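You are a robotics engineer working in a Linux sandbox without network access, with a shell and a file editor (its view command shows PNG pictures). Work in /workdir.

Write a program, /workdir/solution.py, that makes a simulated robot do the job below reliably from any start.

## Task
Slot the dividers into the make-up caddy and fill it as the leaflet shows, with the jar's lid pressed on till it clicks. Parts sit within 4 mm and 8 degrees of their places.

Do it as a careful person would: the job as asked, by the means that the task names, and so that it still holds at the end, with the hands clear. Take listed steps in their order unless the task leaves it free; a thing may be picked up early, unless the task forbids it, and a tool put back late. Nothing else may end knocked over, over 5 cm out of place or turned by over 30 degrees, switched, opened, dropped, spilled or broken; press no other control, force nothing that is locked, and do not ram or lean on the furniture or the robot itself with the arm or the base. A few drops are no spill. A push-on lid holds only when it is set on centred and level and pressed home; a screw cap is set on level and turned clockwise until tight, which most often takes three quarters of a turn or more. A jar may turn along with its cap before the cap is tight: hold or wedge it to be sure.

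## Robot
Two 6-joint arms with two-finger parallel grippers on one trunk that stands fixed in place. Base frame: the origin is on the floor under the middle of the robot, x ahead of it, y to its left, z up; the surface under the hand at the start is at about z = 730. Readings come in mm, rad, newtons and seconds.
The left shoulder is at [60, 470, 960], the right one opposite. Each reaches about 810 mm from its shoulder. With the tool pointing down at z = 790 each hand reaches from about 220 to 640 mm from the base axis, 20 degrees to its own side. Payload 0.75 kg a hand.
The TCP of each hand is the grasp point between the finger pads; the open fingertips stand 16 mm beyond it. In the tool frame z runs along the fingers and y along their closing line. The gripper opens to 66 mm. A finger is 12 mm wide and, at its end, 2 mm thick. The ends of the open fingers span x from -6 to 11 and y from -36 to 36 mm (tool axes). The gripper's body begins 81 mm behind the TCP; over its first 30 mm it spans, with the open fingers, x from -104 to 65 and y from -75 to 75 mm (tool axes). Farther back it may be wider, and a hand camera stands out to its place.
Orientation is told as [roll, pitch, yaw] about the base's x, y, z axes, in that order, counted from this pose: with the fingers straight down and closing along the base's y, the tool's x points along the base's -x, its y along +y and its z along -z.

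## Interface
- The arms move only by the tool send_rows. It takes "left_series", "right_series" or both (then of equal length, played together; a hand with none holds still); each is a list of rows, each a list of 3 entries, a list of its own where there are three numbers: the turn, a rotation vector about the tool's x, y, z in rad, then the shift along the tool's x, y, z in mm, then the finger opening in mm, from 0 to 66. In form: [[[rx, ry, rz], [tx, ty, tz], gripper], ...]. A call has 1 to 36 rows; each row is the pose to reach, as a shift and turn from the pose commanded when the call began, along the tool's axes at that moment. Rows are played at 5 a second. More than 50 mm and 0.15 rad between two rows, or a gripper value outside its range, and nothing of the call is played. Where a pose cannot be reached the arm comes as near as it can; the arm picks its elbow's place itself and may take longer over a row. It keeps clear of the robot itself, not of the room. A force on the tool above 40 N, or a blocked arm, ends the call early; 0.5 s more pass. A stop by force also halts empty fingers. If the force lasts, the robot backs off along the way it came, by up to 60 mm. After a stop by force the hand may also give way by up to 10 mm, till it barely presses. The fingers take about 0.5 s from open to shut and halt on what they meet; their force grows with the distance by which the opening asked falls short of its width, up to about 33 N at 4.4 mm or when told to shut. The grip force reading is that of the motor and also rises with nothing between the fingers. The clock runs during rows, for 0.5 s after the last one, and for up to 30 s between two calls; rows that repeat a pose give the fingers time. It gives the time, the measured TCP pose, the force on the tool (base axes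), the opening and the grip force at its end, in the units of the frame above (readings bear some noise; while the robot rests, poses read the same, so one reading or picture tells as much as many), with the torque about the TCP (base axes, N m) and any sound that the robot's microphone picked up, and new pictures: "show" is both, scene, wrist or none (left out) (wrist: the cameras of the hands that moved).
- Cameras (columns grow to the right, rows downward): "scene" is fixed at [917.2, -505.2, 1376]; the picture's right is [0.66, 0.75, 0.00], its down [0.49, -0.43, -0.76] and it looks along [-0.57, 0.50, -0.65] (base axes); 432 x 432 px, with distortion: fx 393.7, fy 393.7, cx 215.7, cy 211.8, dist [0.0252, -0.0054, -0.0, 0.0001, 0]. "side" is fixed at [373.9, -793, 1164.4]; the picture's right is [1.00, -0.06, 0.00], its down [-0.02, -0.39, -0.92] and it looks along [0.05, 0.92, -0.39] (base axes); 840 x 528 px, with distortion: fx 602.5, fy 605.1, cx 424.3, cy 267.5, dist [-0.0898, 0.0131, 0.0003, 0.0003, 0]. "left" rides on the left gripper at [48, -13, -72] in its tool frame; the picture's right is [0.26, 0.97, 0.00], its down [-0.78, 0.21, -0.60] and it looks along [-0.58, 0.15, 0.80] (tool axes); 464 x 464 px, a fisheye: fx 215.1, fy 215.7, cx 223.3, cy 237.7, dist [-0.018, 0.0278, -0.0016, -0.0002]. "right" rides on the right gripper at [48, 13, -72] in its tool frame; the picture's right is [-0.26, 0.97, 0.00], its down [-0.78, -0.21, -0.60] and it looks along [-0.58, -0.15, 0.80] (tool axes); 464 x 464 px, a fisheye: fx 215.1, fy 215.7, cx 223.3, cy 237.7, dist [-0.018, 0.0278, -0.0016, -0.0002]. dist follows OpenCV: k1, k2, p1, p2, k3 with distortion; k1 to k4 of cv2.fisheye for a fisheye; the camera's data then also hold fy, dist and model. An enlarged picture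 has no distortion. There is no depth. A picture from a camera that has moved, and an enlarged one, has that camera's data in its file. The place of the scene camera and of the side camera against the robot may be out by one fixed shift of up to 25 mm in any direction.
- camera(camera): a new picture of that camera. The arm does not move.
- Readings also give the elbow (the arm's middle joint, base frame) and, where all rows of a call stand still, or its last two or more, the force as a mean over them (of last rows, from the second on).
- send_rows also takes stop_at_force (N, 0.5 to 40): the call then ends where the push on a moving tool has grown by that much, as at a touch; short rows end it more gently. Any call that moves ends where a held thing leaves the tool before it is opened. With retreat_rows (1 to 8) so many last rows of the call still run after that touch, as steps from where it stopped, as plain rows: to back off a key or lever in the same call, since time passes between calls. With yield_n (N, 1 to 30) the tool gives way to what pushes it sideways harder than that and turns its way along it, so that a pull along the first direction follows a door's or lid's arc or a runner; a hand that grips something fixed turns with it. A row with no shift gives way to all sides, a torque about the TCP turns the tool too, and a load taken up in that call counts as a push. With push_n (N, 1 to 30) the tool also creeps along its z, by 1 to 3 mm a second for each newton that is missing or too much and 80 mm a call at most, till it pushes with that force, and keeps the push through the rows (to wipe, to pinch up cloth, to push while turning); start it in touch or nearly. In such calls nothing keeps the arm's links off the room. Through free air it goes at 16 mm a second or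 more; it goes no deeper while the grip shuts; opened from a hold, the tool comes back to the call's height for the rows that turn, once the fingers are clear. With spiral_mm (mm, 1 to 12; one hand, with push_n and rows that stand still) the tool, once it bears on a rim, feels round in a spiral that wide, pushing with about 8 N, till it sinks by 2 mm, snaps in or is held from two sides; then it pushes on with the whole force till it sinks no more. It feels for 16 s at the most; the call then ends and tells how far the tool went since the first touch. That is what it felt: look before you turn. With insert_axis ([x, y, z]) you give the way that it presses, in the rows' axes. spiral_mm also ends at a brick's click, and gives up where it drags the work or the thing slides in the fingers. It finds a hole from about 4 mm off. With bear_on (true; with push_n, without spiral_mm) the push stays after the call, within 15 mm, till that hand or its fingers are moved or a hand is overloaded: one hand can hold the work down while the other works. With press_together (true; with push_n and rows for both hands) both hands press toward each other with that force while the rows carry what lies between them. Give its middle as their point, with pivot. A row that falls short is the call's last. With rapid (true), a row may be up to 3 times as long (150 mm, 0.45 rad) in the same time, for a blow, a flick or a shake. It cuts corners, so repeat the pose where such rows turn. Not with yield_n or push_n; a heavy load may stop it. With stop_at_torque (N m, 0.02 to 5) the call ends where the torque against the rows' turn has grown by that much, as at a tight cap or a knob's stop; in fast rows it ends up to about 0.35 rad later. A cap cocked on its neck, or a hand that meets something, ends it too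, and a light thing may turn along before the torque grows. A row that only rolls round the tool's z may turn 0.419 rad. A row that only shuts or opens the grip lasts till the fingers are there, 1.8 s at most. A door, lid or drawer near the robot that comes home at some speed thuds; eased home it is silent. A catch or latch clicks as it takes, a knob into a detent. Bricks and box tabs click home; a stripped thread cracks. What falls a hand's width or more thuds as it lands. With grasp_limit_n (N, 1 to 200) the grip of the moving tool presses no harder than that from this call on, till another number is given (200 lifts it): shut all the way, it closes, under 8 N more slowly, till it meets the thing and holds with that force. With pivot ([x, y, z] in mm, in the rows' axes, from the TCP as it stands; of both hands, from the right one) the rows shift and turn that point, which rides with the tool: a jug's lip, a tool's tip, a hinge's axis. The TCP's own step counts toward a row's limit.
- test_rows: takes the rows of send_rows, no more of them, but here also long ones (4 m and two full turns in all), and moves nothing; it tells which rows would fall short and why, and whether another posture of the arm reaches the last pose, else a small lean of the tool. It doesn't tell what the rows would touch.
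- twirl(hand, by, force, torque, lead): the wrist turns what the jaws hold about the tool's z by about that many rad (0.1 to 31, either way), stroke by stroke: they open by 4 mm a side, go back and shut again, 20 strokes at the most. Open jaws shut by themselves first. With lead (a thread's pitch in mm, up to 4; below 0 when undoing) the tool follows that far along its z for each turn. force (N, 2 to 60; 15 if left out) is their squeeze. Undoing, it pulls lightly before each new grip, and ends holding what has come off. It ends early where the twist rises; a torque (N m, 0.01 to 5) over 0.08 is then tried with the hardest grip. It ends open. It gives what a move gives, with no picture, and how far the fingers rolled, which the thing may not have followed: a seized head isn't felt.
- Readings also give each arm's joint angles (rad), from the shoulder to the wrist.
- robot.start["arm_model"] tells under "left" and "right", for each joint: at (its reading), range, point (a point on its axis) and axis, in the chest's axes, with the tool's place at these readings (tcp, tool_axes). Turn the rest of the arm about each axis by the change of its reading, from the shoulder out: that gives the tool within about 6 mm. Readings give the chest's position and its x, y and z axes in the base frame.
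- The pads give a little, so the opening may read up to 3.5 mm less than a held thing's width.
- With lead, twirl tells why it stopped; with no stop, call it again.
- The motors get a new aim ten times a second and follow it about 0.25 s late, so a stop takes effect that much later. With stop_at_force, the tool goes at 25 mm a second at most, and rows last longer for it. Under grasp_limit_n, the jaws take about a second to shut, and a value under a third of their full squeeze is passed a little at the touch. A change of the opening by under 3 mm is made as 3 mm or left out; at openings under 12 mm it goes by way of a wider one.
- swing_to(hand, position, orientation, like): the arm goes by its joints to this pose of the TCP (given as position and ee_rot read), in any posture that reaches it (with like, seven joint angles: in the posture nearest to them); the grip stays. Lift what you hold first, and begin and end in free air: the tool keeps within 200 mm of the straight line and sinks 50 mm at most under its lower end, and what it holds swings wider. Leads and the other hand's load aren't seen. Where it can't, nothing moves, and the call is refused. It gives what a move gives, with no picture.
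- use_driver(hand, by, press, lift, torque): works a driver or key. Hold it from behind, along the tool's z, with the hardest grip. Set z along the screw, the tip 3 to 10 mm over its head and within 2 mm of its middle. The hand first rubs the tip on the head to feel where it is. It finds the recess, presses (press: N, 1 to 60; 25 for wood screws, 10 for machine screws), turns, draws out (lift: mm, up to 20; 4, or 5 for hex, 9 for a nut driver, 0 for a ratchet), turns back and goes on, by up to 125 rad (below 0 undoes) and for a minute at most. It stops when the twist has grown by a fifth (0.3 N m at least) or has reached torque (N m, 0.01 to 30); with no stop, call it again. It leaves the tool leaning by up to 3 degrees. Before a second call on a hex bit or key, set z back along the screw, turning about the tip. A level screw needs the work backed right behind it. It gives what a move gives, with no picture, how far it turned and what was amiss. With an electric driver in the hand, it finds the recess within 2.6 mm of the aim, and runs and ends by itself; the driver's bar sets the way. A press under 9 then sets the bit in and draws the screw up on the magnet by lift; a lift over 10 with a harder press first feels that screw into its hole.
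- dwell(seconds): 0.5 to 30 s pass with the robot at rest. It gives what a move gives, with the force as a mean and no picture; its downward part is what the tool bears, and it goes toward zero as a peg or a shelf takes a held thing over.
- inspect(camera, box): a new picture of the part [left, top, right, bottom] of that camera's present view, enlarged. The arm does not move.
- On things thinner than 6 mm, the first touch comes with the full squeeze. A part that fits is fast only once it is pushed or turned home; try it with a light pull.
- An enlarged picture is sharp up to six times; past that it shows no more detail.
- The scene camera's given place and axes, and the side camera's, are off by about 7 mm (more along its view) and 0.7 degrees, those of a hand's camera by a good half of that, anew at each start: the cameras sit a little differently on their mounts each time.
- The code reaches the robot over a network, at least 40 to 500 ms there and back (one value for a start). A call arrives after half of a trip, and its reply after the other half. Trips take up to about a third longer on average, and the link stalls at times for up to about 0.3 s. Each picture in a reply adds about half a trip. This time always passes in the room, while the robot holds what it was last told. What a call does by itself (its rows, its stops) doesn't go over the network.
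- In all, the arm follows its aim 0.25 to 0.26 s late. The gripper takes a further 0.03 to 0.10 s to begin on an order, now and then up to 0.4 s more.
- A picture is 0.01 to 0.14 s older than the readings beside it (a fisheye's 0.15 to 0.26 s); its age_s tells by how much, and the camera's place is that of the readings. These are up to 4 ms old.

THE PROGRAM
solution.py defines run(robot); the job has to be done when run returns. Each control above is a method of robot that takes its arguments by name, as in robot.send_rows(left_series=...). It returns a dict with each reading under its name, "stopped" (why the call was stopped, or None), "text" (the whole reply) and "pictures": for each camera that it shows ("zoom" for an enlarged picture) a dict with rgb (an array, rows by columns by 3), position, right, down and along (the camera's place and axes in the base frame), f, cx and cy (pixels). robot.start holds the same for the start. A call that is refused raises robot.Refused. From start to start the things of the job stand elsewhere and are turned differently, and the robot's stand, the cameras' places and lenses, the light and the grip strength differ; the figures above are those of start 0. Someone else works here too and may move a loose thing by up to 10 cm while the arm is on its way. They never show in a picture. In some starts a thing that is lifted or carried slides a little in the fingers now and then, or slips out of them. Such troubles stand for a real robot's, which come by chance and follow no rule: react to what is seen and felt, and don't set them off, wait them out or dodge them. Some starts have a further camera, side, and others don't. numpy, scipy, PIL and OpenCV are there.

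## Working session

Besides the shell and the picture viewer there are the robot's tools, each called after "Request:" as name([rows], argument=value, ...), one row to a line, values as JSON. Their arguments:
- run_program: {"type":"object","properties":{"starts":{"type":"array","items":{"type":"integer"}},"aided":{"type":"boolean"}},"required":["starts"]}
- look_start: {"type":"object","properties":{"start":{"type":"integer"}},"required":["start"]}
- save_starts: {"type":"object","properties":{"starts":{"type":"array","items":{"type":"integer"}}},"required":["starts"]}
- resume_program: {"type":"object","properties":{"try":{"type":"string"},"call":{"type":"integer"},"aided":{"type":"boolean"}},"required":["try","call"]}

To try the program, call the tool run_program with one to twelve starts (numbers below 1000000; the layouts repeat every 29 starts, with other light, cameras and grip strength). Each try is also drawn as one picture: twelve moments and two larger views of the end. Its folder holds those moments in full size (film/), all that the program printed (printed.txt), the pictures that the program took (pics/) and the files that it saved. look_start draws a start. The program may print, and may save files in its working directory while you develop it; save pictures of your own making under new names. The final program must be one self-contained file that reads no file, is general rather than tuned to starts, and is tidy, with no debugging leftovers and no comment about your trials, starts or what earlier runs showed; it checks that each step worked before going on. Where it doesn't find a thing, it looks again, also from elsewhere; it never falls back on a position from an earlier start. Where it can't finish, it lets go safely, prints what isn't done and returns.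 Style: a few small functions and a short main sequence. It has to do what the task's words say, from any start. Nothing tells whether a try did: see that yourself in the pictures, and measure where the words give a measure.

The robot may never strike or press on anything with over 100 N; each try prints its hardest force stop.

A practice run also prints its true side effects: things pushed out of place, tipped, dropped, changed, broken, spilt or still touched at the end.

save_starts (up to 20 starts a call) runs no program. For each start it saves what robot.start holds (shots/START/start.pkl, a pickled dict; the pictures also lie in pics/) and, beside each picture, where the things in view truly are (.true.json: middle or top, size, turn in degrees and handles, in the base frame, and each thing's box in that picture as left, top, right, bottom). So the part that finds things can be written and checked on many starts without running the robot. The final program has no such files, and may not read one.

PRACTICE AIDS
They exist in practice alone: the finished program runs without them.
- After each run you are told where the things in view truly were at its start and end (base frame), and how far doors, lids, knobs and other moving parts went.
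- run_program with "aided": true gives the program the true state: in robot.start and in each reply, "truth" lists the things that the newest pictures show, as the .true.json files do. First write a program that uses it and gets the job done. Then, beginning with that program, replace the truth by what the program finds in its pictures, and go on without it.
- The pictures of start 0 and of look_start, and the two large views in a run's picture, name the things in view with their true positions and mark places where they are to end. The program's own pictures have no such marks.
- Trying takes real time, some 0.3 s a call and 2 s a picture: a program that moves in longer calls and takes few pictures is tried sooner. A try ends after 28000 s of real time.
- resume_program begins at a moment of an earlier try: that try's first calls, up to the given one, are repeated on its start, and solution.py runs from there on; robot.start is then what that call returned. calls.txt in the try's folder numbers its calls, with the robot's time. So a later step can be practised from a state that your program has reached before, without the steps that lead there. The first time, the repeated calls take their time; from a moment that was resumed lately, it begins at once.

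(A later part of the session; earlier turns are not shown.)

```bash
cd /workdir; cat src/a_geometry.py src/b_parts.py src/c_vision.py
```

```text
"""Builds the make-up caddy in the leaflet's order, guided by the two hand cameras.

All poses are 4x4 matrices in mm. The parts' shapes are fitted to the edges in the
pictures; this gives where the parts are and where the hands truly are.
"""
import copy
import itertools
import time
from collections import namedtuple
from contextlib import suppress
from functools import cache, cached_property

import cv2
import numpy as np
from numpy.linalg import norm
from scipy.linalg import block_diag
from scipy.spatial import ConvexHull
from scipy.spatial.transform import Rotation

DEG = np.pi / 180
UP = np.array([0.0, 0.0, 1.0])
DOWN = np.diag([-1.0, 1.0, -1.0, 1.0])
DICE = np.random.default_rng(0)


# ---------------------------------------------------------------- poses

def pose(rot=np.eye(3), at=(0, 0, 0)):
    """One pose, or a stack of them."""
    matrix = np.zeros(np.broadcast_shapes(np.shape(rot)[:-2], np.shape(at)[:-1]) + (4, 4))
    matrix[..., :3, :3], matrix[..., :3, 3], matrix[..., 3, 3] = rot, at, 1
    return matrix


def vector(*parts):
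    return np.stack(np.broadcast_arrays(*parts), -1).astype(float)


def turn(x=0.0, y=0.0, z=0.0):
    angles = vector(x, y, z)
    return pose(Rotation.from_rotvec(angles.reshape(-1, 3)).as_matrix().reshape(angles.shape + (3,)))


def shift(x=0.0, y=0.0, z=0.0):
    return pose(at=vector(x, y, z))


def inverse(matrix):
    return np.linalg.inv(matrix)


def apply(matrix, points):
    origin = matrix[..., None, :3, 3] if np.ndim(points) > 1 else matrix[..., :3, 3]
    return points @ np.swapaxes(matrix[..., :3, :3], -1, -2) + origin


def nudged(matrix, step):
    """The pose after a shift step[:3] and a turn step[3:] about its own origin."""
    return pose((turn(*step.T[3:]) @ matrix)[..., :3, :3], matrix[..., :3, 3] + step[..., :3])


def offset(start, end):
    """The step that nudges start into end."""
    rot = Rotation.from_matrix(end[:3, :3] @ start[:3, :3].T)
    return np.r_[end[:3, 3] - start[:3, 3], rot.as_rotvec()]


def unit(vectors):
    return vectors / (norm(vectors, axis=-1, keepdims=True) + 1e-12)


def spread(mm, degrees, frame=np.eye(4)):
    """The covariance of a pose, from its standard deviations along a frame's axes."""
    axes = np.kron(np.eye(2), frame[:3, :3])
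    return axes @ np.diag(np.r_[np.ones(3) * mm, np.ones(3) * degrees * DEG] ** 2) @ axes.T


# ---------------------------------------------------------------- solids

def along_lines(lines, step):
    """Evenly spaced points on line segments, and the lines' directions there."""
    spans = lines[:, 1] - lines[:, 0]
    counts = np.round(norm(spans, axis=1) / step).astype(int)
    which = np.repeat(np.arange(len(lines)), counts)
    share = (np.arange(len(which)) - (np.cumsum(counts) - counts)[which] + 0.5) / counts[which]
    return lines[which, 0] + share[:, None] * spans[which], unit(spans)[which]


class Block:
    """A convex solid with flat faces."""

    def __init__(self, corners, colour):
        self.corners, self.colour = np.unique(np.array(corners, float), axis=0), colour
        planes = np.unique(ConvexHull(self.corners).equations.round(6), axis=0)
        self.normals, self.levels = planes[:, :3], planes[:, 3]
        on = np.abs(self.corners @ self.normals.T + self.levels) < 0.01
        pairs = itertools.combinations(range(len(on)), 2)
        self.lines = self.corners[[[a, b] for a, b in pairs if (on[a] & on[b]).sum() > 1], :]

    def gap(self, points):
        return (self.normals @ points.T + self.levels[:, None]).max(0)

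    def hit(self, eye, rays):
        """Where rays enter the solid (inf for a miss), and the surface normals there."""
        slope = self.normals @ rays.T + 1e-12
        depth = -(self.normals @ eye + self.levels)[:, None] / slope
        entries = np.where(slope < 0, depth, -np.inf)
        enter, leave = entries.max(0), np.where(slope > 0, depth, np.inf).min(0)
        return np.where((0 < enter) & (enter < leave), enter, np.inf), self.normals[entries.argmax(0)]

    def outline(self, eye, step):
        return along_lines(self.lines, step)


class Drum:
    """An upright cylinder or cut cone."""

    def __init__(self, r0, z0, r1, z1, colour, x=0.0, y=0.0):
        self.rings, self.colour, self.axis = ((r0, z0), (r1, z1)), colour, np.array([x, y, 0.0])
        self.z0, self.z1, self.taper = z0, z1, (r1 - r0) / (z1 - z0)
        self.waist = r0 - self.taper * z0
        self.corners = np.vstack([self.ring(r, z, np.arange(4) * np.pi / 2) for r, z in self.rings])

    def ring(self, radius, z, angles):
        return self.axis + np.stack([radius * np.cos(angles), radius * np.sin(angles), z + 0 * angles], 1)

    def gap(self, points):
        x, y, z = (points - self.axis).T
        side = (np.hypot(x, y) - self.waist - self.taper * z) / np.hypot(1, self.taper)
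        return np.maximum(side, np.maximum(self.z0 - z, z - self.z1))

    def hit(self, eye, rays):
        eye, (x, y, z) = eye - self.axis, rays.T
        wide = self.waist + self.taper * eye[2]
        a = x * x + y * y - (self.taper * z) ** 2 + 1e-12
        b = eye[0] * x + eye[1] * y - wide * self.taper * z
        root = b * b - a * (eye[0] ** 2 + eye[1] ** 2 - wide ** 2)
        depth = (-b - np.sqrt(np.abs(root))) / a
        level = eye[2] + depth * z
        normals = unit(np.stack([eye[0] + depth * x, eye[1] + depth * y,
                                 -self.taper * (self.waist + self.taper * level)], 1))
        depth[(root < 0) | (depth < 0) | (level < self.z0) | (level > self.z1)] = np.inf
        for (radius, end), facing in zip(self.rings, (-1, 1)):
            if facing * (eye[2] - end) > 0:
                far = (end - eye[2]) / (z + 1e-12)
                on = (far > 0) & (np.hypot(eye[0] + far * x, eye[1] + far * y) < radius)
                depth[on], normals[on] = far[on], facing * UP
        return depth, normals

    def outline(self, eye, step):
        pieces = []
        for radius, z in self.rings:
            angles = np.linspace(0, 2 * np.pi, int(2 * np.pi * radius / step) + 3, endpoint=False)
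            pieces.append((self.ring(radius, z, angles), self.ring(1, 0, angles + np.pi / 2) - self.axis))
        x, y, z = eye - self.axis
        grazing = (self.waist + self.taper * z) / (np.hypot(x, y) + 1e-9)
        if abs(grazing) < 1:
            angles = np.arctan2(y, x) + np.arccos(grazing) * np.array([-1, 1])
            pieces.append(along_lines(np.stack([self.ring(r, z, angles) for r, z in self.rings], 1), step))
        return [np.vstack(part) for part in zip(*pieces)]


def box(xs, ys, zs, colour):
    return Block(list(itertools.product(xs, ys, zs)), colour)


def plate(outline, ys, colour):
    return Block([(x, y, z) for x, z in outline for y in ys], colour)


def lathe(colour, *profile):
    """Drums along a profile of (radius, height) points."""
    return [Drum(*low, *high, colour) for low, high in zip(profile, profile[1:]) if high[1] > low[1]]


class Thing:
    """A rigid body: its solids, where it is believed to be, and how sure that is."""

    clicked, setbacks = False, 0

    def __init__(self, name, solids, at=np.eye(4)):
        self.name, self.solids, self.pose, self.cov = name, solids, at, spread(1, 1)
        corners = np.vstack([solid.corners for solid in solids])
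        self.low, self.high = corners.min(0), corners.max(0)
        self.middle, self.radius = (self.low + self.high) / 2, norm(self.high - self.low) / 2

    def centre(self):
        return apply(self.pose, self.middle)

    def passes(self, share, least):
        """Whether enough of its edges were found. Less is asked after each setback with it."""
        return share > least - 0.07 * self.setbacks

    def moved(self, at, cov=None):
        twin = copy.copy(self)
        twin.pose, twin.cov = at, cov
        return twin

    @cached_property
    def skin(self):
        """Scattered points on the surface in random order, their normals and their colours."""
        found = []
        for eye in self.middle + 3 * self.radius * unit(DICE.normal(size=(40, 3))):
            rays = unit(DICE.uniform(self.low, self.high, (40, 3)) - eye)
            depth, colours, normals, _ = trace([self.moved(pose())], eye, rays)
            found.append(np.stack([eye + depth[:, None] * rays, normals, colours], 1)[depth < np.inf])
        return DICE.permutation(np.vstack(found)).transpose(1, 0, 2)

    @cached_property
    def feelers(self):
        """Points that stand for the thing in tests for collisions."""
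        points = np.vstack([solid.corners for solid in self.solids]
                           + [solid.outline(UP, 4)[0] for solid in self.solids] + [self.skin[0]])
        return points[np.unique(points // (5 + self.radius / 9), axis=0, return_index=True)[1]]

    def corners(self):
        return apply(self.pose, np.array(list(itertools.product(*zip(self.low, self.high)))))


def clearance(points, things, limit=20.0):
    """The least gap between each set of points and any of the things, up to a limit."""
    columns = np.ascontiguousarray(points.reshape(-1, 3).T)
    gaps = np.full(columns.shape[1], limit)
    for thing in things:
        low, high = thing.corners().min(0) - limit, thing.corners().max(0) + limit
        near = np.flatnonzero(((columns > low[:, None]) & (columns < high[:, None])).all(0))
        local = (columns.T[near] - thing.pose[:3, 3]) @ thing.pose[:3, :3]
        for solid in thing.solids if len(near) else ():
            gaps[near] = np.minimum(gaps[near], solid.gap(local))
    return gaps.reshape(points.shape[:-1]).min(-1)


def trace(things, eye, rays):
    """For each ray: the depth, colour, normal and identity of the first solid that it meets."""
    depth, which = np.full(len(rays), np.inf), np.zeros(len(rays), int)
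    colours, normals = np.full(rays.shape, 90.0), np.zeros(rays.shape)
    for thing in things:
        towards = thing.centre() - eye
        clear = towards @ towards - thing.radius ** 2
        near = np.flatnonzero(rays @ towards > np.sqrt(clear)) if clear > 0 else np.arange(len(rays))
        rot = thing.pose[:3, :3]
        local_eye, local_rays = (eye - thing.pose[:3, 3]) @ rot, rays[near] @ rot
        for solid in thing.solids if len(near) else ():
            far, facing = solid.hit(local_eye, local_rays)
            first = far < depth[near]
            hits = near[first]
            depth[hits], colours[hits], which[hits] = far[first], solid.colour, id(solid)
            normals[hits] = facing[first] @ rot.T
    return depth, colours, normals, which


def heights(points, ground):
    """How far points are above the things under them. The robot's trunk, which overhangs the table, bears nothing."""
    sky, ground = 1e5 * UP, [thing for thing in ground if thing.name != "trunk"]
    lines = (points - sky).reshape(-1, 3)
    return np.minimum(trace(ground, sky, unit(lines))[0] - norm(lines, axis=1), 1000).reshape(points.shape[:-1])


def dropped(thing, poses, ground):
    """The poses, raised or lowered till the thing rests on what is under it."""
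    return shift(z=-heights(apply(poses, thing.feelers), ground).min(-1)) @ poses


# ---------------------------------------------------------------- the kit

PURPLE, BEECH, PINE, WALNUT = (172, 149, 186), (240, 200, 150), (240, 195, 130), (160, 100, 68)
WHITE, BLACK, GREY, GOLD, RED = (255, 245, 248), (28, 24, 26), (112, 105, 100), (210, 140, 50), (220, 55, 45)
MINT, TEAL, YELLOW, PINK = (188, 215, 196), (80, 192, 198), (250, 195, 70), (235, 140, 160)
BLUE, SKY, COPPER, SILVER, OAK = (108, 168, 235), (185, 208, 245), (205, 110, 75), (235, 226, 232), (215, 150, 95)
ROSE, LACQUER = (300, 200, 212), (48, 39, 40)
LID = np.array([(28, 0), (28, 11.5), (26.5, 13), (9, 13), (9, 25), (7, 27)])
JAR = lathe(WHITE, (25.5, 0), (27, 1.5), (27, 24)) + lathe(SKY, (27, 24), (27, 48)) + lathe(WHITE, (27, 48), (27, 52))
WELLS = [(14.5, 14.5), (-14.5, 14.5), (14.5, -14.5), (-14.5, -14.5)]

SHAPES = {
    "table": [box((-700, 700), (-200, 560), (-40, -10), BEECH)],
    "trunk": [box((-200, 178), (-610, 610), (775, 833), (60, 60, 60))],
    "board": [box((-360, 360), (-160, 160), (-10, -0.2), BEECH), box((-358, 358), (-158, 158), (-0.2, 0), PURPLE)],
    "socket": [Drum(14, 0, 14, 35, OAK, 325, 115)],
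    "rack": [box((x + 3.2 * s, x + 9 * s), (y - 8, y + 8), (0, 12), OAK)
             for x in (-218, -268, -318) for y in (-55, 55) for s in (-1, 1)],
    "leaflet": [Block([(x, y + d, z) for x in (-210, 210) for y, z in ((0, 0), (140, 263)) for d in (0, 3)], WHITE)],
    "tray": [box((-112, 112), (-68, 68), (0, 6), (245, 210, 148))]
    + [box((-120, 120), (68 * s, 76 * s), (0, 32), PINE) for s in (-1, 1)]
    + [box((112 * s, 120 * s), (-68, 68), (0, 32), PINE) for s in (-1, 1)],
    "short divider": [box((-71, 71), (-2.5, 2.5), (0, 18), WALNUT)]
    + [box((3.5 * s, 71 * s), (-2.5, 2.5), (18, 36), WALNUT) for s in (-1, 1)],
    "handle divider": [box(xs, (-3, 3), (0, 18), WALNUT) for xs in ((-115, -41), (-35, 35), (41, 115))]
    + [box((-115, 115), (-3, 3), (18, 36), WALNUT),
       plate([(-60, 36), (60, 36), (46, 62), (-46, 62)], (-3, 3), WALNUT),
       plate([(-46, 82), (46, 82), (46, 90), (40, 96), (-40, 96), (-46, 90)], (-3, 3), WALNUT)]
    + [box((34 * s, 46 * s), (-3, 3), (62, 82), WALNUT) for s in (-1, 1)],
    "cotton pad jar": JAR + lathe(WHITE, (24.9, 52), (24.9, 58)) + lathe((218, 210, 210), (21.9, 58), (21.9, 58.05)),
    "toner bottle": lathe(TEAL, (25.5, 0), (27, 1.5), (27, 88), (13, 98)) + lathe(WHITE, (13, 98), (13, 116.5), (11.5, 118)),
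    "brush stand": lathe((150, 180, 155), (27, 0), (28, 1), (28, 53)) + lathe(MINT, (28, 53), (25, 56))
    + lathe((40, 65, 45), (7, 56), (7, 56.1)),
    "jar lid": lathe(BLUE, *LID),
    "closed jar": JAR + lathe(BLUE, *LID + (0, 52.5)),
    "blusher brush": lathe(ROSE, (6, 0), (6, 78)) + lathe(COPPER, (6.2, 78), (7.4, 100))
    + lathe((130, 80, 55), (7.4, 100), (13, 118), (10.5, 130), (5, 135)),
    "cold cream jar": lathe(PINK, (25, 0), (27.2, 2), (27.2, 42)) + lathe(SILVER, (27.5, 42), (27.5, 56), (25.5, 58)),
    "cologne bottle": lathe(YELLOW, (23.5, 0), (26, 2.5), (26, 14)) + lathe(WHITE, (26, 14), (26, 40.3))
    + lathe(YELLOW, (26, 40.3), (26, 49.5), (20.5, 57.5), (8.5, 60), (8.5, 63)) + lathe(BLACK, (13, 62.5), (13, 82), (11, 84)),
    "lipstick holder": [box((-29, 29), (-29, 29), (0, 52), WHITE)]
    + [Drum(10.7, 52, 10.7, 52.05, GREY, x, y) for x, y in WELLS],
    "gold lipstick": lathe(LACQUER, (10, 0), (10, 30)) + lathe(RED, (10, 30), (10, 34))
    + lathe(GOLD, (10, 34), (10, 68.5), (8.5, 70)),
}
STABLE = [name for name in SHAPES if "divider" not in name and name != "blusher brush"]


def spins(name):
    """The turns about its own axis that leave a thing's shape the same."""
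    count = {"leaflet": 1, "tray": 2, "short divider": 2, "handle divider": 2, "lipstick holder": 4}.get(name, 48)
    return turn(z=np.arange(count) * 2 * np.pi / count)


def fingers(opening):
    """The pointed ends of both fingers, in the tool frame."""
    corners = [*itertools.product((-1.7, 8.2), (0.2, 2), [15.9]), *itertools.product((-19, 18.3), (4.8, 23.3), [-34])]
    return [Block([(x, s * (y + opening / 2), z) for x, y, z in corners], BLACK) for s in (-1, 1)]


def palm(opening, side):
    """The rest of the gripper, in the tool frame."""
    knuckle = [(-21, -33), (20, -33), (26, -42), (26, -52), (19, -70), (-21, -70), (-29, -52), (-29, -42)]
    return [plate(knuckle, (s * (opening / 2 + 5), s * (opening / 2 + 29)), BLACK) for s in (-1, 1)] + [
        box((-28, 28), (-76, 76), (-97, -70), BLACK), box((-36, 26), (-26, 26), (-215, -97), BLACK),
        plate([(-36, -105), (-36, -135), (-75, -135), (-115, -114), (-104, -92)], (-22, 22), BLACK),
        box((28, 65), (side * -26, 0), (-94, -69), BLACK)]


# ---------------------------------------------------------------- fitting shapes to pictures

TONES = np.array([[0.2, 0.35, 0.1], [0.8, -0.8, 0.0], [0.4, 0.4, -0.8]], np.float32)
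SHADOWS = (0.68, 1, 1.47)


class Match(namedtuple("Match", "share count cov")):
    """The share of a body's edges that a fit has found, their number, and the body's new covariance."""

    @property
    def worth(self):
        return self.share * min(self.count / 70, 1)


def shaded(colours, normals):
    return np.minimum(colours * (0.62 + 0.38 * normals[..., 2:]), 255)


def brightened(rgb):
    gain = 225 / max(np.percentile(rgb[::4, ::4], 99), 10)
    return rgb if gain < 1.2 else cv2.bilateralFilter(cv2.convertScaleAbs(rgb, alpha=gain), 7, 9 * gain, 2)


class View:
    """A picture, its lens, the camera's believed pose, and the things that ride in the camera's frame."""

    def __init__(self, picture, at, cov, riders=()):
        self.rgb, self.pose, self.cov, self.riders = brightened(picture["rgb"]), at, cov, riders
        self.focal = np.array([picture["f"], picture.get("fy", picture["f"])])
        self.middle = np.array([picture["cx"], picture["cy"]]) - 0.5
        self.fisheye = picture.get("model") == "fisheye"
        self.angles = np.linspace(0, 1.45, 3000)
        self.radii = np.tan(self.angles)
        if self.fisheye:
            self.radii = self.angles * np.polyval([*picture["dist"][::-1], 1], self.angles ** 2)

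    def project(self, points):
        local = (points - self.pose[:3, 3]) @ self.pose[:3, :3]
        off = np.hypot(local[..., 0], local[..., 1]) + 1e-9
        radius = np.interp(np.arctan2(off, local[..., 2]), self.angles, self.radii)
        return self.middle + self.focal * local[..., :2] * (radius / off)[..., None]

    def rays(self, pixels):
        flat = (pixels - self.middle) / self.focal
        angle = np.interp(norm(flat, axis=-1, keepdims=True), self.radii, self.angles)
        return np.concatenate([unit(flat) * np.sin(angle), np.cos(angle)], -1) @ self.pose[:3, :3].T

    def shows(self, pixels, margin=4):
        size = np.array(self.rgb.shape[1::-1])
        inside = ((pixels > margin) & (pixels < size - 1 - margin)).all(-1)
        return inside & (norm(pixels - self.middle, axis=-1) < 1.12 * self.focal[0] - margin) if self.fisheye else inside

    def sample(self, image, pixels):
        return cv2.remap(image, pixels.astype(np.float32), None, cv2.INTER_LINEAR, borderMode=cv2.BORDER_REPLICATE)

    def expect(self, things, pixels):
        """The depth, shaded colour and solid that each pixel should show."""
        things = things + [rider.moved(self.pose @ rider.pose) for rider in self.riders]
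        depth, colours, normals, which = trace(things, self.pose[:3, 3], self.rays(pixels.reshape(-1, 2)))
        return depth, shaded(colours, normals), which


class Edges:
    """The edges that some things should show in a view, and the picture's contrast across each."""

    def __init__(self, view, things, others, reach):
        eye, pieces = view.pose[:3, 3], []
        for index, thing in enumerate(things):
            local_eye = apply(inverse(thing.pose), eye)
            step = max(5 * norm(local_eye - thing.middle) / view.focal[0], thing.radius / 25)
            for solid in thing.solids:
                local, tangents = solid.outline(local_eye, step)
                pieces.append((local, apply(thing.pose, local), tangents @ thing.pose[:3, :3].T,
                               np.full(len(local), index), np.full(len(local), id(solid))))
        local, points, tangents, owner, solid = (np.concatenate(part) for part in zip(*pieces))
        pixels = view.project(points)
        across = unit(view.project(points + 0.2 * tangents) - pixels)[:, ::-1] * (1, -1)
        keep = np.flatnonzero(view.shows(pixels))
        probes = pixels[keep] + np.array([0, -0.8, 0.8])[:, None, None] * across[keep]
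        depth, colour, which = view.expect(things + others, probes)
        colour, which = colour.reshape(3, -1, 3), which.reshape(3, -1)
        change = (colour[2] - colour[1]) @ TONES.T
        seen = ((depth[:len(keep)] > norm(points[keep] - eye, axis=1) - 1) & (norm(change, axis=1) > 32)
                & (which[1:] == solid[keep]).any(0))
        keep = keep[seen]
        self.view, self.local, self.owner = view, local[keep], owner[keep]
        self.pixels, self.across = pixels[keep], across[keep]
        self.grain = 0.3 * view.focal[0] / norm(points[keep] - eye, axis=1)
        mirrors = [id(solid) for thing in things for solid in thing.solids if solid.colour == SILVER]
        changes = (colour[2, seen] - np.multiply.outer(SHADOWS, colour[1, seen])) @ TONES.T
        self.find_peaks(unit(changes), np.isin(solid[keep], mirrors), reach)

    def find_peaks(self, expected, mirrored, reach):
        """Finds, across each edge, the colour steps of the expected kind; on bare metal, of any kind."""
        steps = np.arange(-reach - 2, reach + 2.1, 0.5)
        self.places, self.strength = np.zeros((2, len(mirrored), len(steps) - 6))
        if not len(mirrored):
            return
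        spots = self.pixels[:, None] + steps[:, None] * self.across[:, None]
        along, image = self.across[:, None, ::-1] * (1, -1), self.view.rgb.astype(np.float32)
        profile = sum(self.view.sample(image, spots + k * along) for k in (-1.2, 0, 1.2)) @ TONES.T / 3
        slope = (profile[:, 4:] + profile[:, 3:-1] - profile[:, 1:-3] - profile[:, :-4]) / 2
        size = norm(slope, axis=2)
        alike = np.where(mirrored[:, None], 0.7, np.einsum("nsc,knc->kns", unit(slope), expected).max(0)[:, 1:-1])
        before, here, after = size[:, :-2], size[:, 1:-1], size[:, 2:]
        peak = (here > before) & (here >= after) & (here > 7) & (alike > 0.1) & self.view.shows(spots[:, 3:-3], 2)
        self.places = steps[3:-3] + 0.25 * peak * (after - before) / np.maximum(2 * here - before - after, 1e-6)
        self.strength = peak * (0.3 + 0.7 * alike) * here / (here + 25)

    def match(self, things, blur):
        """The edges' world points, how many pixels each is off its best peak, and that peak's weight."""
        poses = np.array([thing.pose for thing in things])[self.owner]
        points = np.einsum("nij,nj->ni", poses[:, :3, :3], self.local) + poses[:, :3, 3]
        misses = self.places - ((self.view.project(points) - self.pixels) * self.across).sum(1)[:, None]
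        weights = self.strength * np.exp(-0.5 * (misses / np.hypot(blur, self.grain)[:, None]) ** 2)
        best = np.arange(len(points)), weights.argmax(1)
        return points, misses[best], weights[best]

    def equations(self, things, blur):
        """How each edge's miss changes with its thing's pose and with the camera's."""
        points, misses, weights = self.match(things, blur)
        moved = self.view.project(points[:, None] + 0.1 * np.eye(3)) - self.view.project(points)[:, None]
        slope = 10 * np.einsum("nkc,nc->nk", moved, self.across)
        origins = np.array([thing.pose[:3, 3] for thing in things])[self.owner]
        by_thing = np.hstack([slope, np.cross(points - origins, slope)])
        by_camera = -np.hstack([slope, np.cross(points - self.view.pose[:3, 3], slope)])
        return by_thing, by_camera, misses, weights


def fit(views, things, others, blurs=(6, 2.5, 1.2)):
    """Moves cameras and things, within their covariances, till the edges agree with the pictures. Returns their matches."""
    bodies = things + views
    believed, size = [body.pose for body in bodies], 6 * len(bodies)
    prior = np.zeros((size, size))
    for i, body in enumerate(bodies):
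        prior[6 * i:6 * i + 6, 6 * i:6 * i + 6] = inverse(body.cov)
    for blur in blurs:
        all_edges = [Edges(view, things, others, np.ceil(2.5 * blur)) for view in views]
        for shrink in (1, 0.85, 0.7, 0.6):
            info = prior.copy()
            pull = prior @ np.concatenate([offset(body.pose, at) for body, at in zip(bodies, believed)])
            for i, edges in enumerate(all_edges):
                by_thing, by_camera, misses, weights = edges.equations(things, blur * shrink)
                rows = np.zeros((len(misses), len(bodies), 6))
                rows[np.arange(len(misses)), edges.owner], rows[:, len(things) + i] = by_thing, by_camera
                rows, weights = rows.reshape(-1, size), weights / np.hypot(blur * shrink, edges.grain) ** 2
                info += rows.T @ (rows * weights[:, None])
                pull += rows.T @ (weights * misses)
            for body, step in zip(bodies, np.linalg.solve(info, pull).reshape(-1, 6)):
                body.pose = nudged(body.pose, step)
    found = np.concatenate([edges.match(things, 0.9)[2] > 0.12 for edges in all_edges])
    owners = np.vstack([vector(edges.owner, len(things) + i) for i, edges in enumerate(all_edges)])
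    own, cov = [found[(owners == i).any(1)] for i in range(len(bodies))], inverse(info)
    return {body: Match(own[i].sum() / (len(own[i]) + 1), len(own[i]), cov[6 * i:6 * i + 6, 6 * i:6 * i + 6])
            for i, body in enumerate(bodies)}
```

```bash
cd /workdir; cat src/d_search.py src/e_arm.py
```

```text
# ---------------------------------------------------------------- searching

BOARD_TOP = 740


def camera_pose(picture):
    axes = np.stack([picture["right"], picture["down"], picture["along"]], 1)
    return pose(Rotation.from_matrix(axes).as_matrix(), picture["position"])


def find_board(pictures):
    """The rough pose of the work board: a purple rectangle with wood around it and a wooden tray on it."""
    cell, half = 5, 130
    xs, ys = np.meshgrid(*[cell * np.arange(-half, half + 1)] * 2)
    floor = np.stack([xs, ys, 0 * xs], -1)
    votes = np.zeros(xs.shape, np.float32)
    centre = shift(450, 0, BOARD_TOP)
    for picture in pictures:
        view = View(picture, camera_pose(picture), None)
        pixels = view.project(apply(centre, floor))
        red, green, blue = view.sample(view.rgb, pixels).transpose(2, 0, 1) + 1.0
        purple = (8 * np.log(red * blue / green ** 2) - 0.4).clip(-0.8, 1)
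        votes += purple * (view.shows(pixels) & (green > 70))
    pattern = sum(weight * ((np.abs(xs) <= width) & (np.abs(ys - y) <= depth))
                  for weight, width, depth, y in ((-1, 400, 200, 0), (2, 360, 160, 0), (-1.5, 120, 76, 45)))
    options = []
    for heading in np.arange(-140, -39):
        rotation = cv2.getRotationMatrix2D((half, half), float(heading), 1)
        cover = cv2.filter2D(cv2.warpAffine(votes, rotation, votes.shape), -1, pattern, borderType=cv2.BORDER_CONSTANT)
        options.append((cover.max(), centre @ turn(z=heading * DEG) @ shift(*floor.reshape(-1, 3)[cover.argmax()])))
    return max(options, key=lambda option: option[0])[1]


def tint(colours):
    """Colours in a space where shading matters little."""
    red, green, blue = np.moveaxis(np.float32(colours), -1, 0)
    total = red + green + blue + 75
    return 2 * np.stack([np.arcsinh(13 * (red + blue - 2 * green) / total), np.arcsinh(7 * (red - blue) / total),
                         np.log(total)])


def likeness(seen, expected):
    purple, warm, light = seen - tint(expected)
    return -np.log1p((purple ** 2 + warm ** 2 + (np.abs(light) - 0.4).clip(0) ** 2).clip(max=9))


class Evidence:
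    """A view set against what the known things alone would show."""

    def __init__(self, view, known):
        self.view, self.columns = view, len(view.rgb) // 2
        self.pixels = vector(*np.meshgrid(*[2 * np.arange(self.columns)] * 2)).reshape(-1, 2)
        self.depth, expected, which = view.expect(known, self.pixels)
        self.depth[~view.shows(self.pixels)] = 0
        self.seen = tint(cv2.blur(view.rgb, (3, 3))[::2, ::2].reshape(-1, 3))
        plain = (self.depth > 0) & (expected.sum(1) > 400)
        if plain.any():
            self.seen -= np.median(self.seen[:, plain] - tint(expected[plain]), 1)[:, None]
        printed = np.isin(which, [id(solid) for thing in known if thing.name == "leaflet" for solid in thing.solids])
        self.usual = np.maximum(likeness(self.seen, expected), np.select([printed, self.depth == np.inf], [-0.6, -1], -9))

    def explain(self, thing):
        depth, expected, _ = self.view.expect([thing], self.pixels)
        front = (depth < self.depth + 1) & (depth < np.inf)
        self.depth[front], self.usual[front] = depth[front], likeness(self.seen[:, front], expected[front]).clip(-0.5)

    def index(self, points):
        """The pixel of each point, and whether the point would be in sight."""
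        column, row = np.moveaxis((self.view.project(points) / 2 + 0.5).astype(int).clip(0, self.columns - 1), -1, 0)
        index = row * self.columns + column
        return index, self.depth[index] + 3 > norm(points - self.view.pose[:3, 3], axis=-1)


def support(evidence, thing, poses, count=120, rivals=False):
    """For each pose, how much better the thing would explain the colours. Of rivals, a larger image counts more."""
    points, normals, colours = thing.skin[:, :count]
    points, normals = apply(poses, points), apply(pose(poses[..., :3, :3]), normals)
    gain = weight = 0
    for one in evidence:
        index, visible = one.index(points)
        lines = (one.view.pose[:3, 3] - points) / 350
        shown = visible * np.einsum("...i,...i", normals, lines).clip(0) / (np.einsum("...i,...i", lines, lines) ** 1.5 + 0.1)
        gain += (shown * (likeness(one.seen[:, index], shaded(colours, normals)) - one.usual[index])).mean(-1)
        weight += shown.mean(-1)
    return gain / (0.15 + (np.mean(weight) if rivals else weight))


def odd_places(evidence, thing):
    """The places on the table where the views show most that is unexplained."""
    grid = vector(*np.meshgrid(np.arange(-560, 561, 8), np.arange(-196, 451, 8), (3, thing.middle[2]))).reshape(-1, 2, 3)
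    odd = seen = 0
    for one in evidence:
        index, visible = one.index(grid)
        odd, seen = odd + visible * one.usual[index].clip(-1.2), seen + visible
    return grid[np.argsort((odd / (seen + 0.7)).min(1))[:int(600 + 5 * thing.radius)], 0]


def suspects(evidence, thing, ground):
    """Rough poses, upright, tilted and lying, in which a thing suits the colours at odd places; the likeliest first."""
    places, core, found = odd_places(evidence, thing), 0.6 * (thing.moved(pose()).corners() - thing.middle), []
    stances = [(0, 3, thing.middle[2]), (np.pi / 2, 12, thing.high[1])]
    for lean, count, height in stances[:1 if thing.name in ("leaflet", "tray") else 2]:
        headings = (np.arange(count)[:, None] + DICE.random(len(places))) * 2 * np.pi / count
        middles = (shift(*places.T) @ turn(z=headings) @ turn(x=lean)).reshape(-1, 4, 4)
        poses = shift(z=0.4 * height - heights(apply(middles, core), ground).min(1)) @ middles @ shift(*-thing.middle)
        scores = support(evidence, thing, poses, 24) + 0.15 * (lean == 0)
        for _ in range(6):
            best = scores.argmax()
            found += [(scores[best] - 0.1 * (lean == 0), poses[best], 0.2)] + [(scores[best], poses[best], 0)] * (lean == 0)
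            scores -= np.interp(norm((middles - middles[best])[:, :3, 3], axis=1), (25, 26, 90), (9, 0.2, 0))
    return [entry[1:] for entry in sorted(found, key=lambda entry: -entry[0])]


def improve(evidence, thing, wobble, ground):
    """Shakes a resting thing's pose till it explains the colours best."""
    poses = np.array([thing.pose @ shift(*thing.middle)] * 6)
    sizes = np.array([thing.radius / 5, thing.radius / 5, 0, wobble, wobble, 0.4])
    for scale in 0.75 ** np.arange(6):
        poses = nudged(np.repeat(poses, 12, 0), DICE.normal(0, scale, (72, 6)) * sizes)
        resting = dropped(thing, poses @ shift(*-thing.middle), ground)
        scores = support(evidence, thing, resting, 80 + int(thing.radius), True) - apply(resting, thing.middle)[:, 2] / 80
        poses = poses[np.argsort(-scores)[:6]]
    thing.pose = dropped(thing, poses[0] @ shift(*-thing.middle), ground)


def tilt(at):
    return np.arccos(np.clip(at[2, 2], -1, 1))


def upright(at):
    return pose(at=at[:3, 3]) @ turn(z=np.arctan2(at[1, 0], at[0, 0]))


def settled(thing, ground):
    """The pose near its own in which a thing's middle rests lowest."""
    grid, at = np.mgrid[-12:13:2, -12:13:2].reshape(2, -1), thing.pose
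    for steps, toll in ((vector(*grid / 2, 0, 0, 0, 0), 0.3), (vector(0, 0, 0, *grid * DEG, 0), 0.025)):
        poses = dropped(thing, nudged(at, steps), ground)
        at = poses[(apply(poses, thing.middle)[:, 2] + toll * norm(grid, axis=0)).argmin()]
    return at


def stood_up(thing):
    """The pose in which a lying, stocky thing would fill much the same room standing."""
    x_up = max(thing.pose @ spins(thing.name), key=lambda at: at[2, 0])
    return x_up @ shift(*thing.middle) @ turn(y=np.pi / 2) @ shift(*-thing.middle)


def agreement(views, thing, known, blurs):
    """Fits a thing to its edges, and leaves the views as they are."""
    views = [copy.copy(view) for view in views]
    for view in views:
        view.cov = view.cov + spread(0.5, 0.05)
    return fit(views, [thing], known, blurs)[thing]


def refine(views, thing, known):
    """Fits a resting thing, as it is and once it has settled. Returns how well its edges bear that out."""
    slack, blurs, options = thing.radius / 8, np.geomspace(3 + thing.radius / 20, 1.2, 4), []
    if tilt(thing.pose) > 0.01:
        thing.cov = spread(slack, 8)
        match, rest = agreement(views, thing, known, blurs), settled(thing, known)
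        unrest = min(norm(apply(rest - thing.pose, thing.feelers), axis=1).max(), 8)
        options.append((match.worth - 0.02 - 0.01 * unrest, thing.pose))
        thing.pose, thing.cov = rest, spread((slack, slack, 0.3), (1, 1, 8))
    if tilt(thing.pose) < 5 * DEG:
        thing.pose, thing.cov = dropped(thing, upright(thing.pose), known), spread((slack, slack, 0.05), (0.05, 0.05, 8))
    options.append((agreement(views, thing, known, blurs).worth, thing.pose))
    worth, thing.pose = max(options, key=lambda option: option[0])
    return worth


def plausible(thing, known):
    """Whether a thing can rest like that: outside the others, and aslant only on uneven ground."""
    nearby = shift(x=[0, 25, -25, 0, 0], y=[0, 0, 0, 25, -25]) @ thing.pose
    rises = dropped(thing, nearby, known)[:, 2, 3] - thing.pose[2, 3]
    propped = np.ptp(rises) > 3 or abs(np.sin(2 * tilt(thing.pose))) < 0.2
    return propped and tilt(thing.pose) < 2 and rises[0] > -7 and clearance(apply(thing.pose, thing.feelers), known) > -6


def find(evidence, thing, known, tries):
    """The pose where a thing's colours and edges are seen best, and how good that is."""
    best, merit = None, 0
    for at, wobble in suspects(evidence, thing, known)[:tries]:
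        twin = thing.moved(at)
        nearest = sorted(evidence, key=lambda one: norm(one.view.pose[:3, 3] - at[:3, 3])
                         - 500 * one.index(twin.centre())[1])[:4 + int(thing.radius / 35)]
        improve(nearest, twin, wobble, known)
        ambiguous = np.ptp(thing.high - thing.low) < 8 and tilt(twin.pose) > 1
        twins = [twin, twin.moved(stood_up(twin))] if ambiguous else [twin]
        shares = {twin: refine([one.view for one in nearest], twin, known) for twin in twins}
        twin, share = max(shares.items(), key=lambda option: option[1] - 0.06 * tilt(option[0].pose))
        colours = support(evidence, twin, twin.pose)
        if share + 0.15 * colours > merit and colours > -0.1 and plausible(twin, known):
            best, merit = twin.pose, share + 0.15 * colours
            if share > (0.85 if tilt(best) else 0.72):
                break
    return best, merit


def search(views, things, known):
    """Looks for things anywhere on the table, and settles the clear cases first. Returns those that it found."""
    evidence, found = [Evidence(view, known) for view in views], []
    for (need, tries), thing in itertools.product(((0.85, 6), (0.7, 14)), things):
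        at, merit = (None, 0) if thing in found else find(evidence, thing, known + found, tries)
        if merit > need or merit > 0.76 and tilt(at) == 0:
            thing.pose = max(at @ spins(thing.name), key=lambda spun: spun[0, 0])
            found.append(thing)
            for one in evidence:
                one.explain(thing)
    return found


def check(views, thing, at, known):
    """How well the views show a thing at a pose."""
    return agreement(views, thing.moved(at, spread(0.5, 0.5)), known, (2, 1.2))


# ---------------------------------------------------------------- the arms

UPPER_ARM, FOREARM, HAND = (59.55, 0, 300), 300, 199.7
LOWEST, HIGHEST = np.array([-2.6, -1.5, 0.6, -1.9, 0.08, -2.8]), np.array([2.6, 1.215, 2.75, 1.9, 2.05, 2.8])
FRICTION = np.array([2.8, 9, 10, 4.5, 5.3, 3]) / 1e3
DRAG, GIVE = np.array([[0, 21, 0, 0, 0, 0], [0, 4.3, 3.4, 9.5, 8.7, 0]]) / 1e6
FIRST_DOUBT = block_diag(spread((25, 25, 4), (0.5, 0.5, 3)), np.eye(6) * (2 * DEG) ** 2, spread(1.5, 0.4))
RUN_UP = 0.004
FAST, BRISK, SLOW = 42, 14, 6


class Trouble(Exception):
    """A step did not go as planned."""


def forward(joints):
    """The tool's pose as seen from the shoulder."""
    waist, shoulder, elbow, twist, wrist, roll = np.moveaxis(joints, -1, 0)
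    return (turn(z=waist) @ turn(y=shoulder) @ shift(*UPPER_ARM) @ turn(y=elbow) @ turn(z=twist)
            @ shift(z=FOREARM) @ turn(y=wrist) @ turn(z=roll) @ shift(z=HAND))


def backward(tool):
    """The joint angles for a tool pose; where that is out of reach, the arm stays a little bent."""
    x, y, z = np.moveaxis(apply(tool, -HAND * UP), -1, 0)
    upper, kink = norm(UPPER_ARM), np.arctan2(UPPER_ARM[0], UPPER_ARM[2])
    bend = np.arccos(np.clip((x * x + y * y + z * z - upper ** 2 - FOREARM ** 2) / (2 * upper * FOREARM), -1, 0.94))
    slope = np.arctan2(np.hypot(x, y), z) - np.arctan2(FOREARM * np.sin(bend), upper + FOREARM * np.cos(bend))
    rest = turn(y=-slope - bend) @ turn(z=-np.arctan2(y, x)) @ tool
    return vector(np.arctan2(y, x), slope - kink, bend + kink, np.arctan2(rest[..., 1, 2], rest[..., 0, 2]),
                  np.arccos(rest[..., 2, 2].clip(-1, 1)), np.arctan2(rest[..., 2, 1], -rest[..., 2, 0]))


def lead(joints, trend, push=0):
    """How far the commands must lead the joints, against friction and weight, and to push down with a force."""
    levels = forward(joints + 1e-4 * np.eye(7, 6))[:, 2, 3]
    levers = (levels[:6] - levels[6]) / 1e-4
    return GIVE * (5.7 - push) * levers + trend * (FRICTION + DRAG * np.abs(levers))


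def between(start, end, step=15):
    """Poses along the straight way from one pose to another."""
    change = offset(start, end)
    count = int(max(norm(change[:3]), 100 * norm(change[3:])) / step) + 1
    return nudged(start, np.outer(np.arange(1, count + 1) / count, change))


class Arm:
    """One arm in the board's frame, with what the pictures have taught about its errors."""

    def __init__(self, robot, name, base):
        self.robot, self.name, self.side = robot, name, 1 if name == "left" else -1
        self.base, self.shoulder = base, shift(60, 470 * self.side, 960)
        self.errors, self.doubt = np.zeros(18), FIRST_DOUBT
        self.load, self.grip, self.hold, self.opening, self.exit = None, None, pose(), 66, UP
        self.read(robot.start)
        self.aim, self.trend = self.joints, np.zeros(6)
        self.command = self.joints + lead(self.joints, 0) * 0.75
        self.mount = inverse(self.shoulder @ forward(self.joints)) @ camera_pose(robot.start["pictures"][name])
        self.mount[:3, 3] = 48, -13 * self.side, -73.6

    @property
    def outward(self):
        return self.base[:3, 1] * self.side

    def read(self, reply):
        rot = Rotation.from_euler("xyz", reply[self.name + "_ee_rot"]).as_matrix() * (-1, 1, -1)
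        self.joints = backward(inverse(self.shoulder) @ pose(rot, reply[self.name + "_position"]))
        self.width, self.force = reply[self.name + "_opening"], reply[self.name + "_force"]
        if self.load and self.load.name == "jar lid" and ("snap" in reply["text"] or "click" in reply["text"]):
            self.load.clicked = True

    def ends(self, errors):
        """The true pose of the shoulder, and the true tool as seen from the nominal one."""
        return nudged(self.base @ self.shoulder, errors[..., :6]), nudged(pose(), errors[..., 12:])

    def tool(self, joints=None, change=0):
        errors = self.errors + change
        shoulder, tip = self.ends(errors)
        return shoulder @ forward((self.joints if joints is None else joints) + errors[..., 6:12]) @ tip

    def solve(self, tool):
        shoulder, tip = self.ends(self.errors)
        return backward(inverse(shoulder) @ tool @ inverse(tip)) - self.errors[6:12]

    def sensitivity(self, joints):
        """The camera's pose, and how that changes with the arm's errors."""
        cameras = self.tool(joints, 1e-5 * np.eye(19, 18)) @ self.mount
        return cameras[-1], np.array([offset(cameras[-1], camera) for camera in cameras[:-1]]).T / 1e-5

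    def view(self, picture, joints):
        camera, slopes = self.sensitivity(joints)
        jaws = Thing("jaws", fingers(self.width) + palm(self.width, self.side)[:2], inverse(self.mount))
        load = [self.load.moved(jaws.pose @ self.hold)] if self.load else []
        return View(picture, camera, slopes @ self.doubt @ slopes.T, [jaws] + load)

    def learn(self, view, cov, joints):
        """Updates the arm's errors from a camera pose that was fitted to a picture."""
        camera, slopes = self.sensitivity(joints)
        gain = self.doubt @ slopes.T @ inverse(slopes @ self.doubt @ slopes.T)
        unseen = np.eye(18) - gain @ slopes
        self.errors = self.errors + gain @ offset(camera, view.pose)
        self.doubt = unseen @ self.doubt @ unseen.T + gain @ cov @ gain.T

    def forget(self, travel):
        """Lets the doubt grow with the joints' travel."""
        drift = block_diag(spread(0.3, 0.01), np.eye(6) * (0.03 * DEG) ** 2, spread(0.5, 0.12))
        self.doubt = self.doubt + drift * min(0.1 + 2 * travel, 1)

    def find_mount(self, pictures):
        """Finds the camera's place on the gripper from pictures of the open fingers."""
        tips, steps = Thing("fingers", fingers(66), DOWN), []
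        rest = Thing("knuckles and backdrop", palm(66, self.side)[:2] + [Drum(900, 50, 900, 60, WHITE)], DOWN)
        tips.cov = spread(1e-3, 1e-3)
        for picture in pictures:
            view = View(picture, DOWN @ self.mount, spread(3, 0.25))
            fit([view], [tips], [rest], (8, 4, 2, 1.2))
            steps.append(offset(self.mount, DOWN @ view.pose))
        self.mount = nudged(self.mount, np.median(steps, 0))

    def send(self, commands):
        steps = [offset(pose(), step) for step in inverse(forward(self.command)) @ forward(commands)]
        rows = [[step[3:].tolist(), step[:3].tolist(), float(self.opening)] for step in steps]
        try:
            reply = self.robot.send_rows(**{self.name + "_series": rows})
        except self.robot.Refused as refusal:
            raise Trouble(refusal)
        self.command = commands[-1]
        self.read(reply)
        if reply["stopped"]:
            self.command = self.aim = self.joints
            raise Trouble(reply["stopped"])

    def follow(self, path, pace):
        """Goes through joint positions, easing in and out, at up to pace mm a row."""
        commands, costs, self.trend = [self.command], [0], np.zeros(6)
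        self.forget(norm(path[-1] - self.aim))
        for joints in path:
            change = offset(forward(self.aim), forward(joints))
            self.trend = (self.trend * (self.trend * (joints - self.aim) > 0) + (joints - self.aim) / RUN_UP).clip(-1, 1)
            commands += [at + lead(at, self.trend) for at in (self.aim, joints)]
            costs += [30 * norm(commands[-2] - commands[-3]), max(norm(change[:3]), 330 * norm(change[3:])) / pace]
            self.aim = joints
        clock = np.cumsum(np.array(costs) + 1e-6)
        ticks = clock[-1] * (1 - np.cos(np.linspace(0, np.pi, int(clock[-1] * np.pi / 2) + 3)[1:])) / 2
        rows = vector(*[np.interp(ticks, clock, angles) for angles in np.transpose(commands)])
        for first in range(0, len(rows), 36):
            self.send(rows[first:first + 36])

    def line(self, target, pace):
        self.follow(self.solve(between(self.tool(self.aim), target)), pace)

    def settle(self, gain=1.0):
        """Notes how far the free arm has come to rest off its aim, so that the next move makes up for it."""
        self.command = self.command + gain * (self.joints - self.aim)

    def approach(self, target, out, play):
        """Comes to a pose against a direction, and again till the readings are within play of it."""
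        goal, probe = self.solve(target), self.hold[:3, 3] if self.load else np.zeros(3)
        for attempt in range(4):
            *way, before = self.solve(between(self.tool(self.aim), shift(*8 * out) @ target))
            self.follow([*way, before - RUN_UP * np.sign(goal - before), goal], BRISK)
            self.settle(1 / (1.3 + attempt / 2))
            miss = apply(self.tool(), probe) - apply(target, probe)
            if norm(miss - 0.6 * out * (miss @ out)) < play:
                return

    def push(self, force):
        self.send(np.linspace(self.command, self.aim + lead(self.aim, self.trend, force), 4)[1:])

    def set_jaws(self, opening):
        self.opening = opening
        self.send(np.array([self.command] * 3))

    def grips(self, excess=3):
        return -4.5 < self.width - self.grip.width < excess and self.width > 2

    def snap(self):
        """A picture, taken once the arm has come to rest."""
        time.sleep(0.3)
        return self.robot.camera(camera=self.name)["pictures"][self.name]

    def zoom(self, points):
        """An enlarged picture of some points."""
        view = self.view(self.robot.start["pictures"][self.name], self.joints)
        pixels = view.project(points)
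        half = np.clip(np.ptp(pixels, axis=0).max() / 2 + 20, 40, 130)
        middle = ((pixels.min(0) + pixels.max(0)) / 2).clip(half + 20, len(view.rgb) - half - 20)
        frame = np.r_[middle - half, middle + half].astype(int).tolist()
        return self.robot.inspect(camera=self.name, box=frame)["pictures"]["zoom"]

    def over(self, point):
        """The joint angles that hold the tool straight down at a point, or as near to it as the arm reaches."""
        x, y, _ = point - apply(self.base, self.shoulder[:3, 3])
        return self.solve(shift(*point) @ turn(z=(np.arctan2(y, x) + np.pi / 2) / 2) @ DOWN)

    def body(self):
        return Thing("hand", fingers(self.width) + palm(self.width, self.side), self.tool())
```

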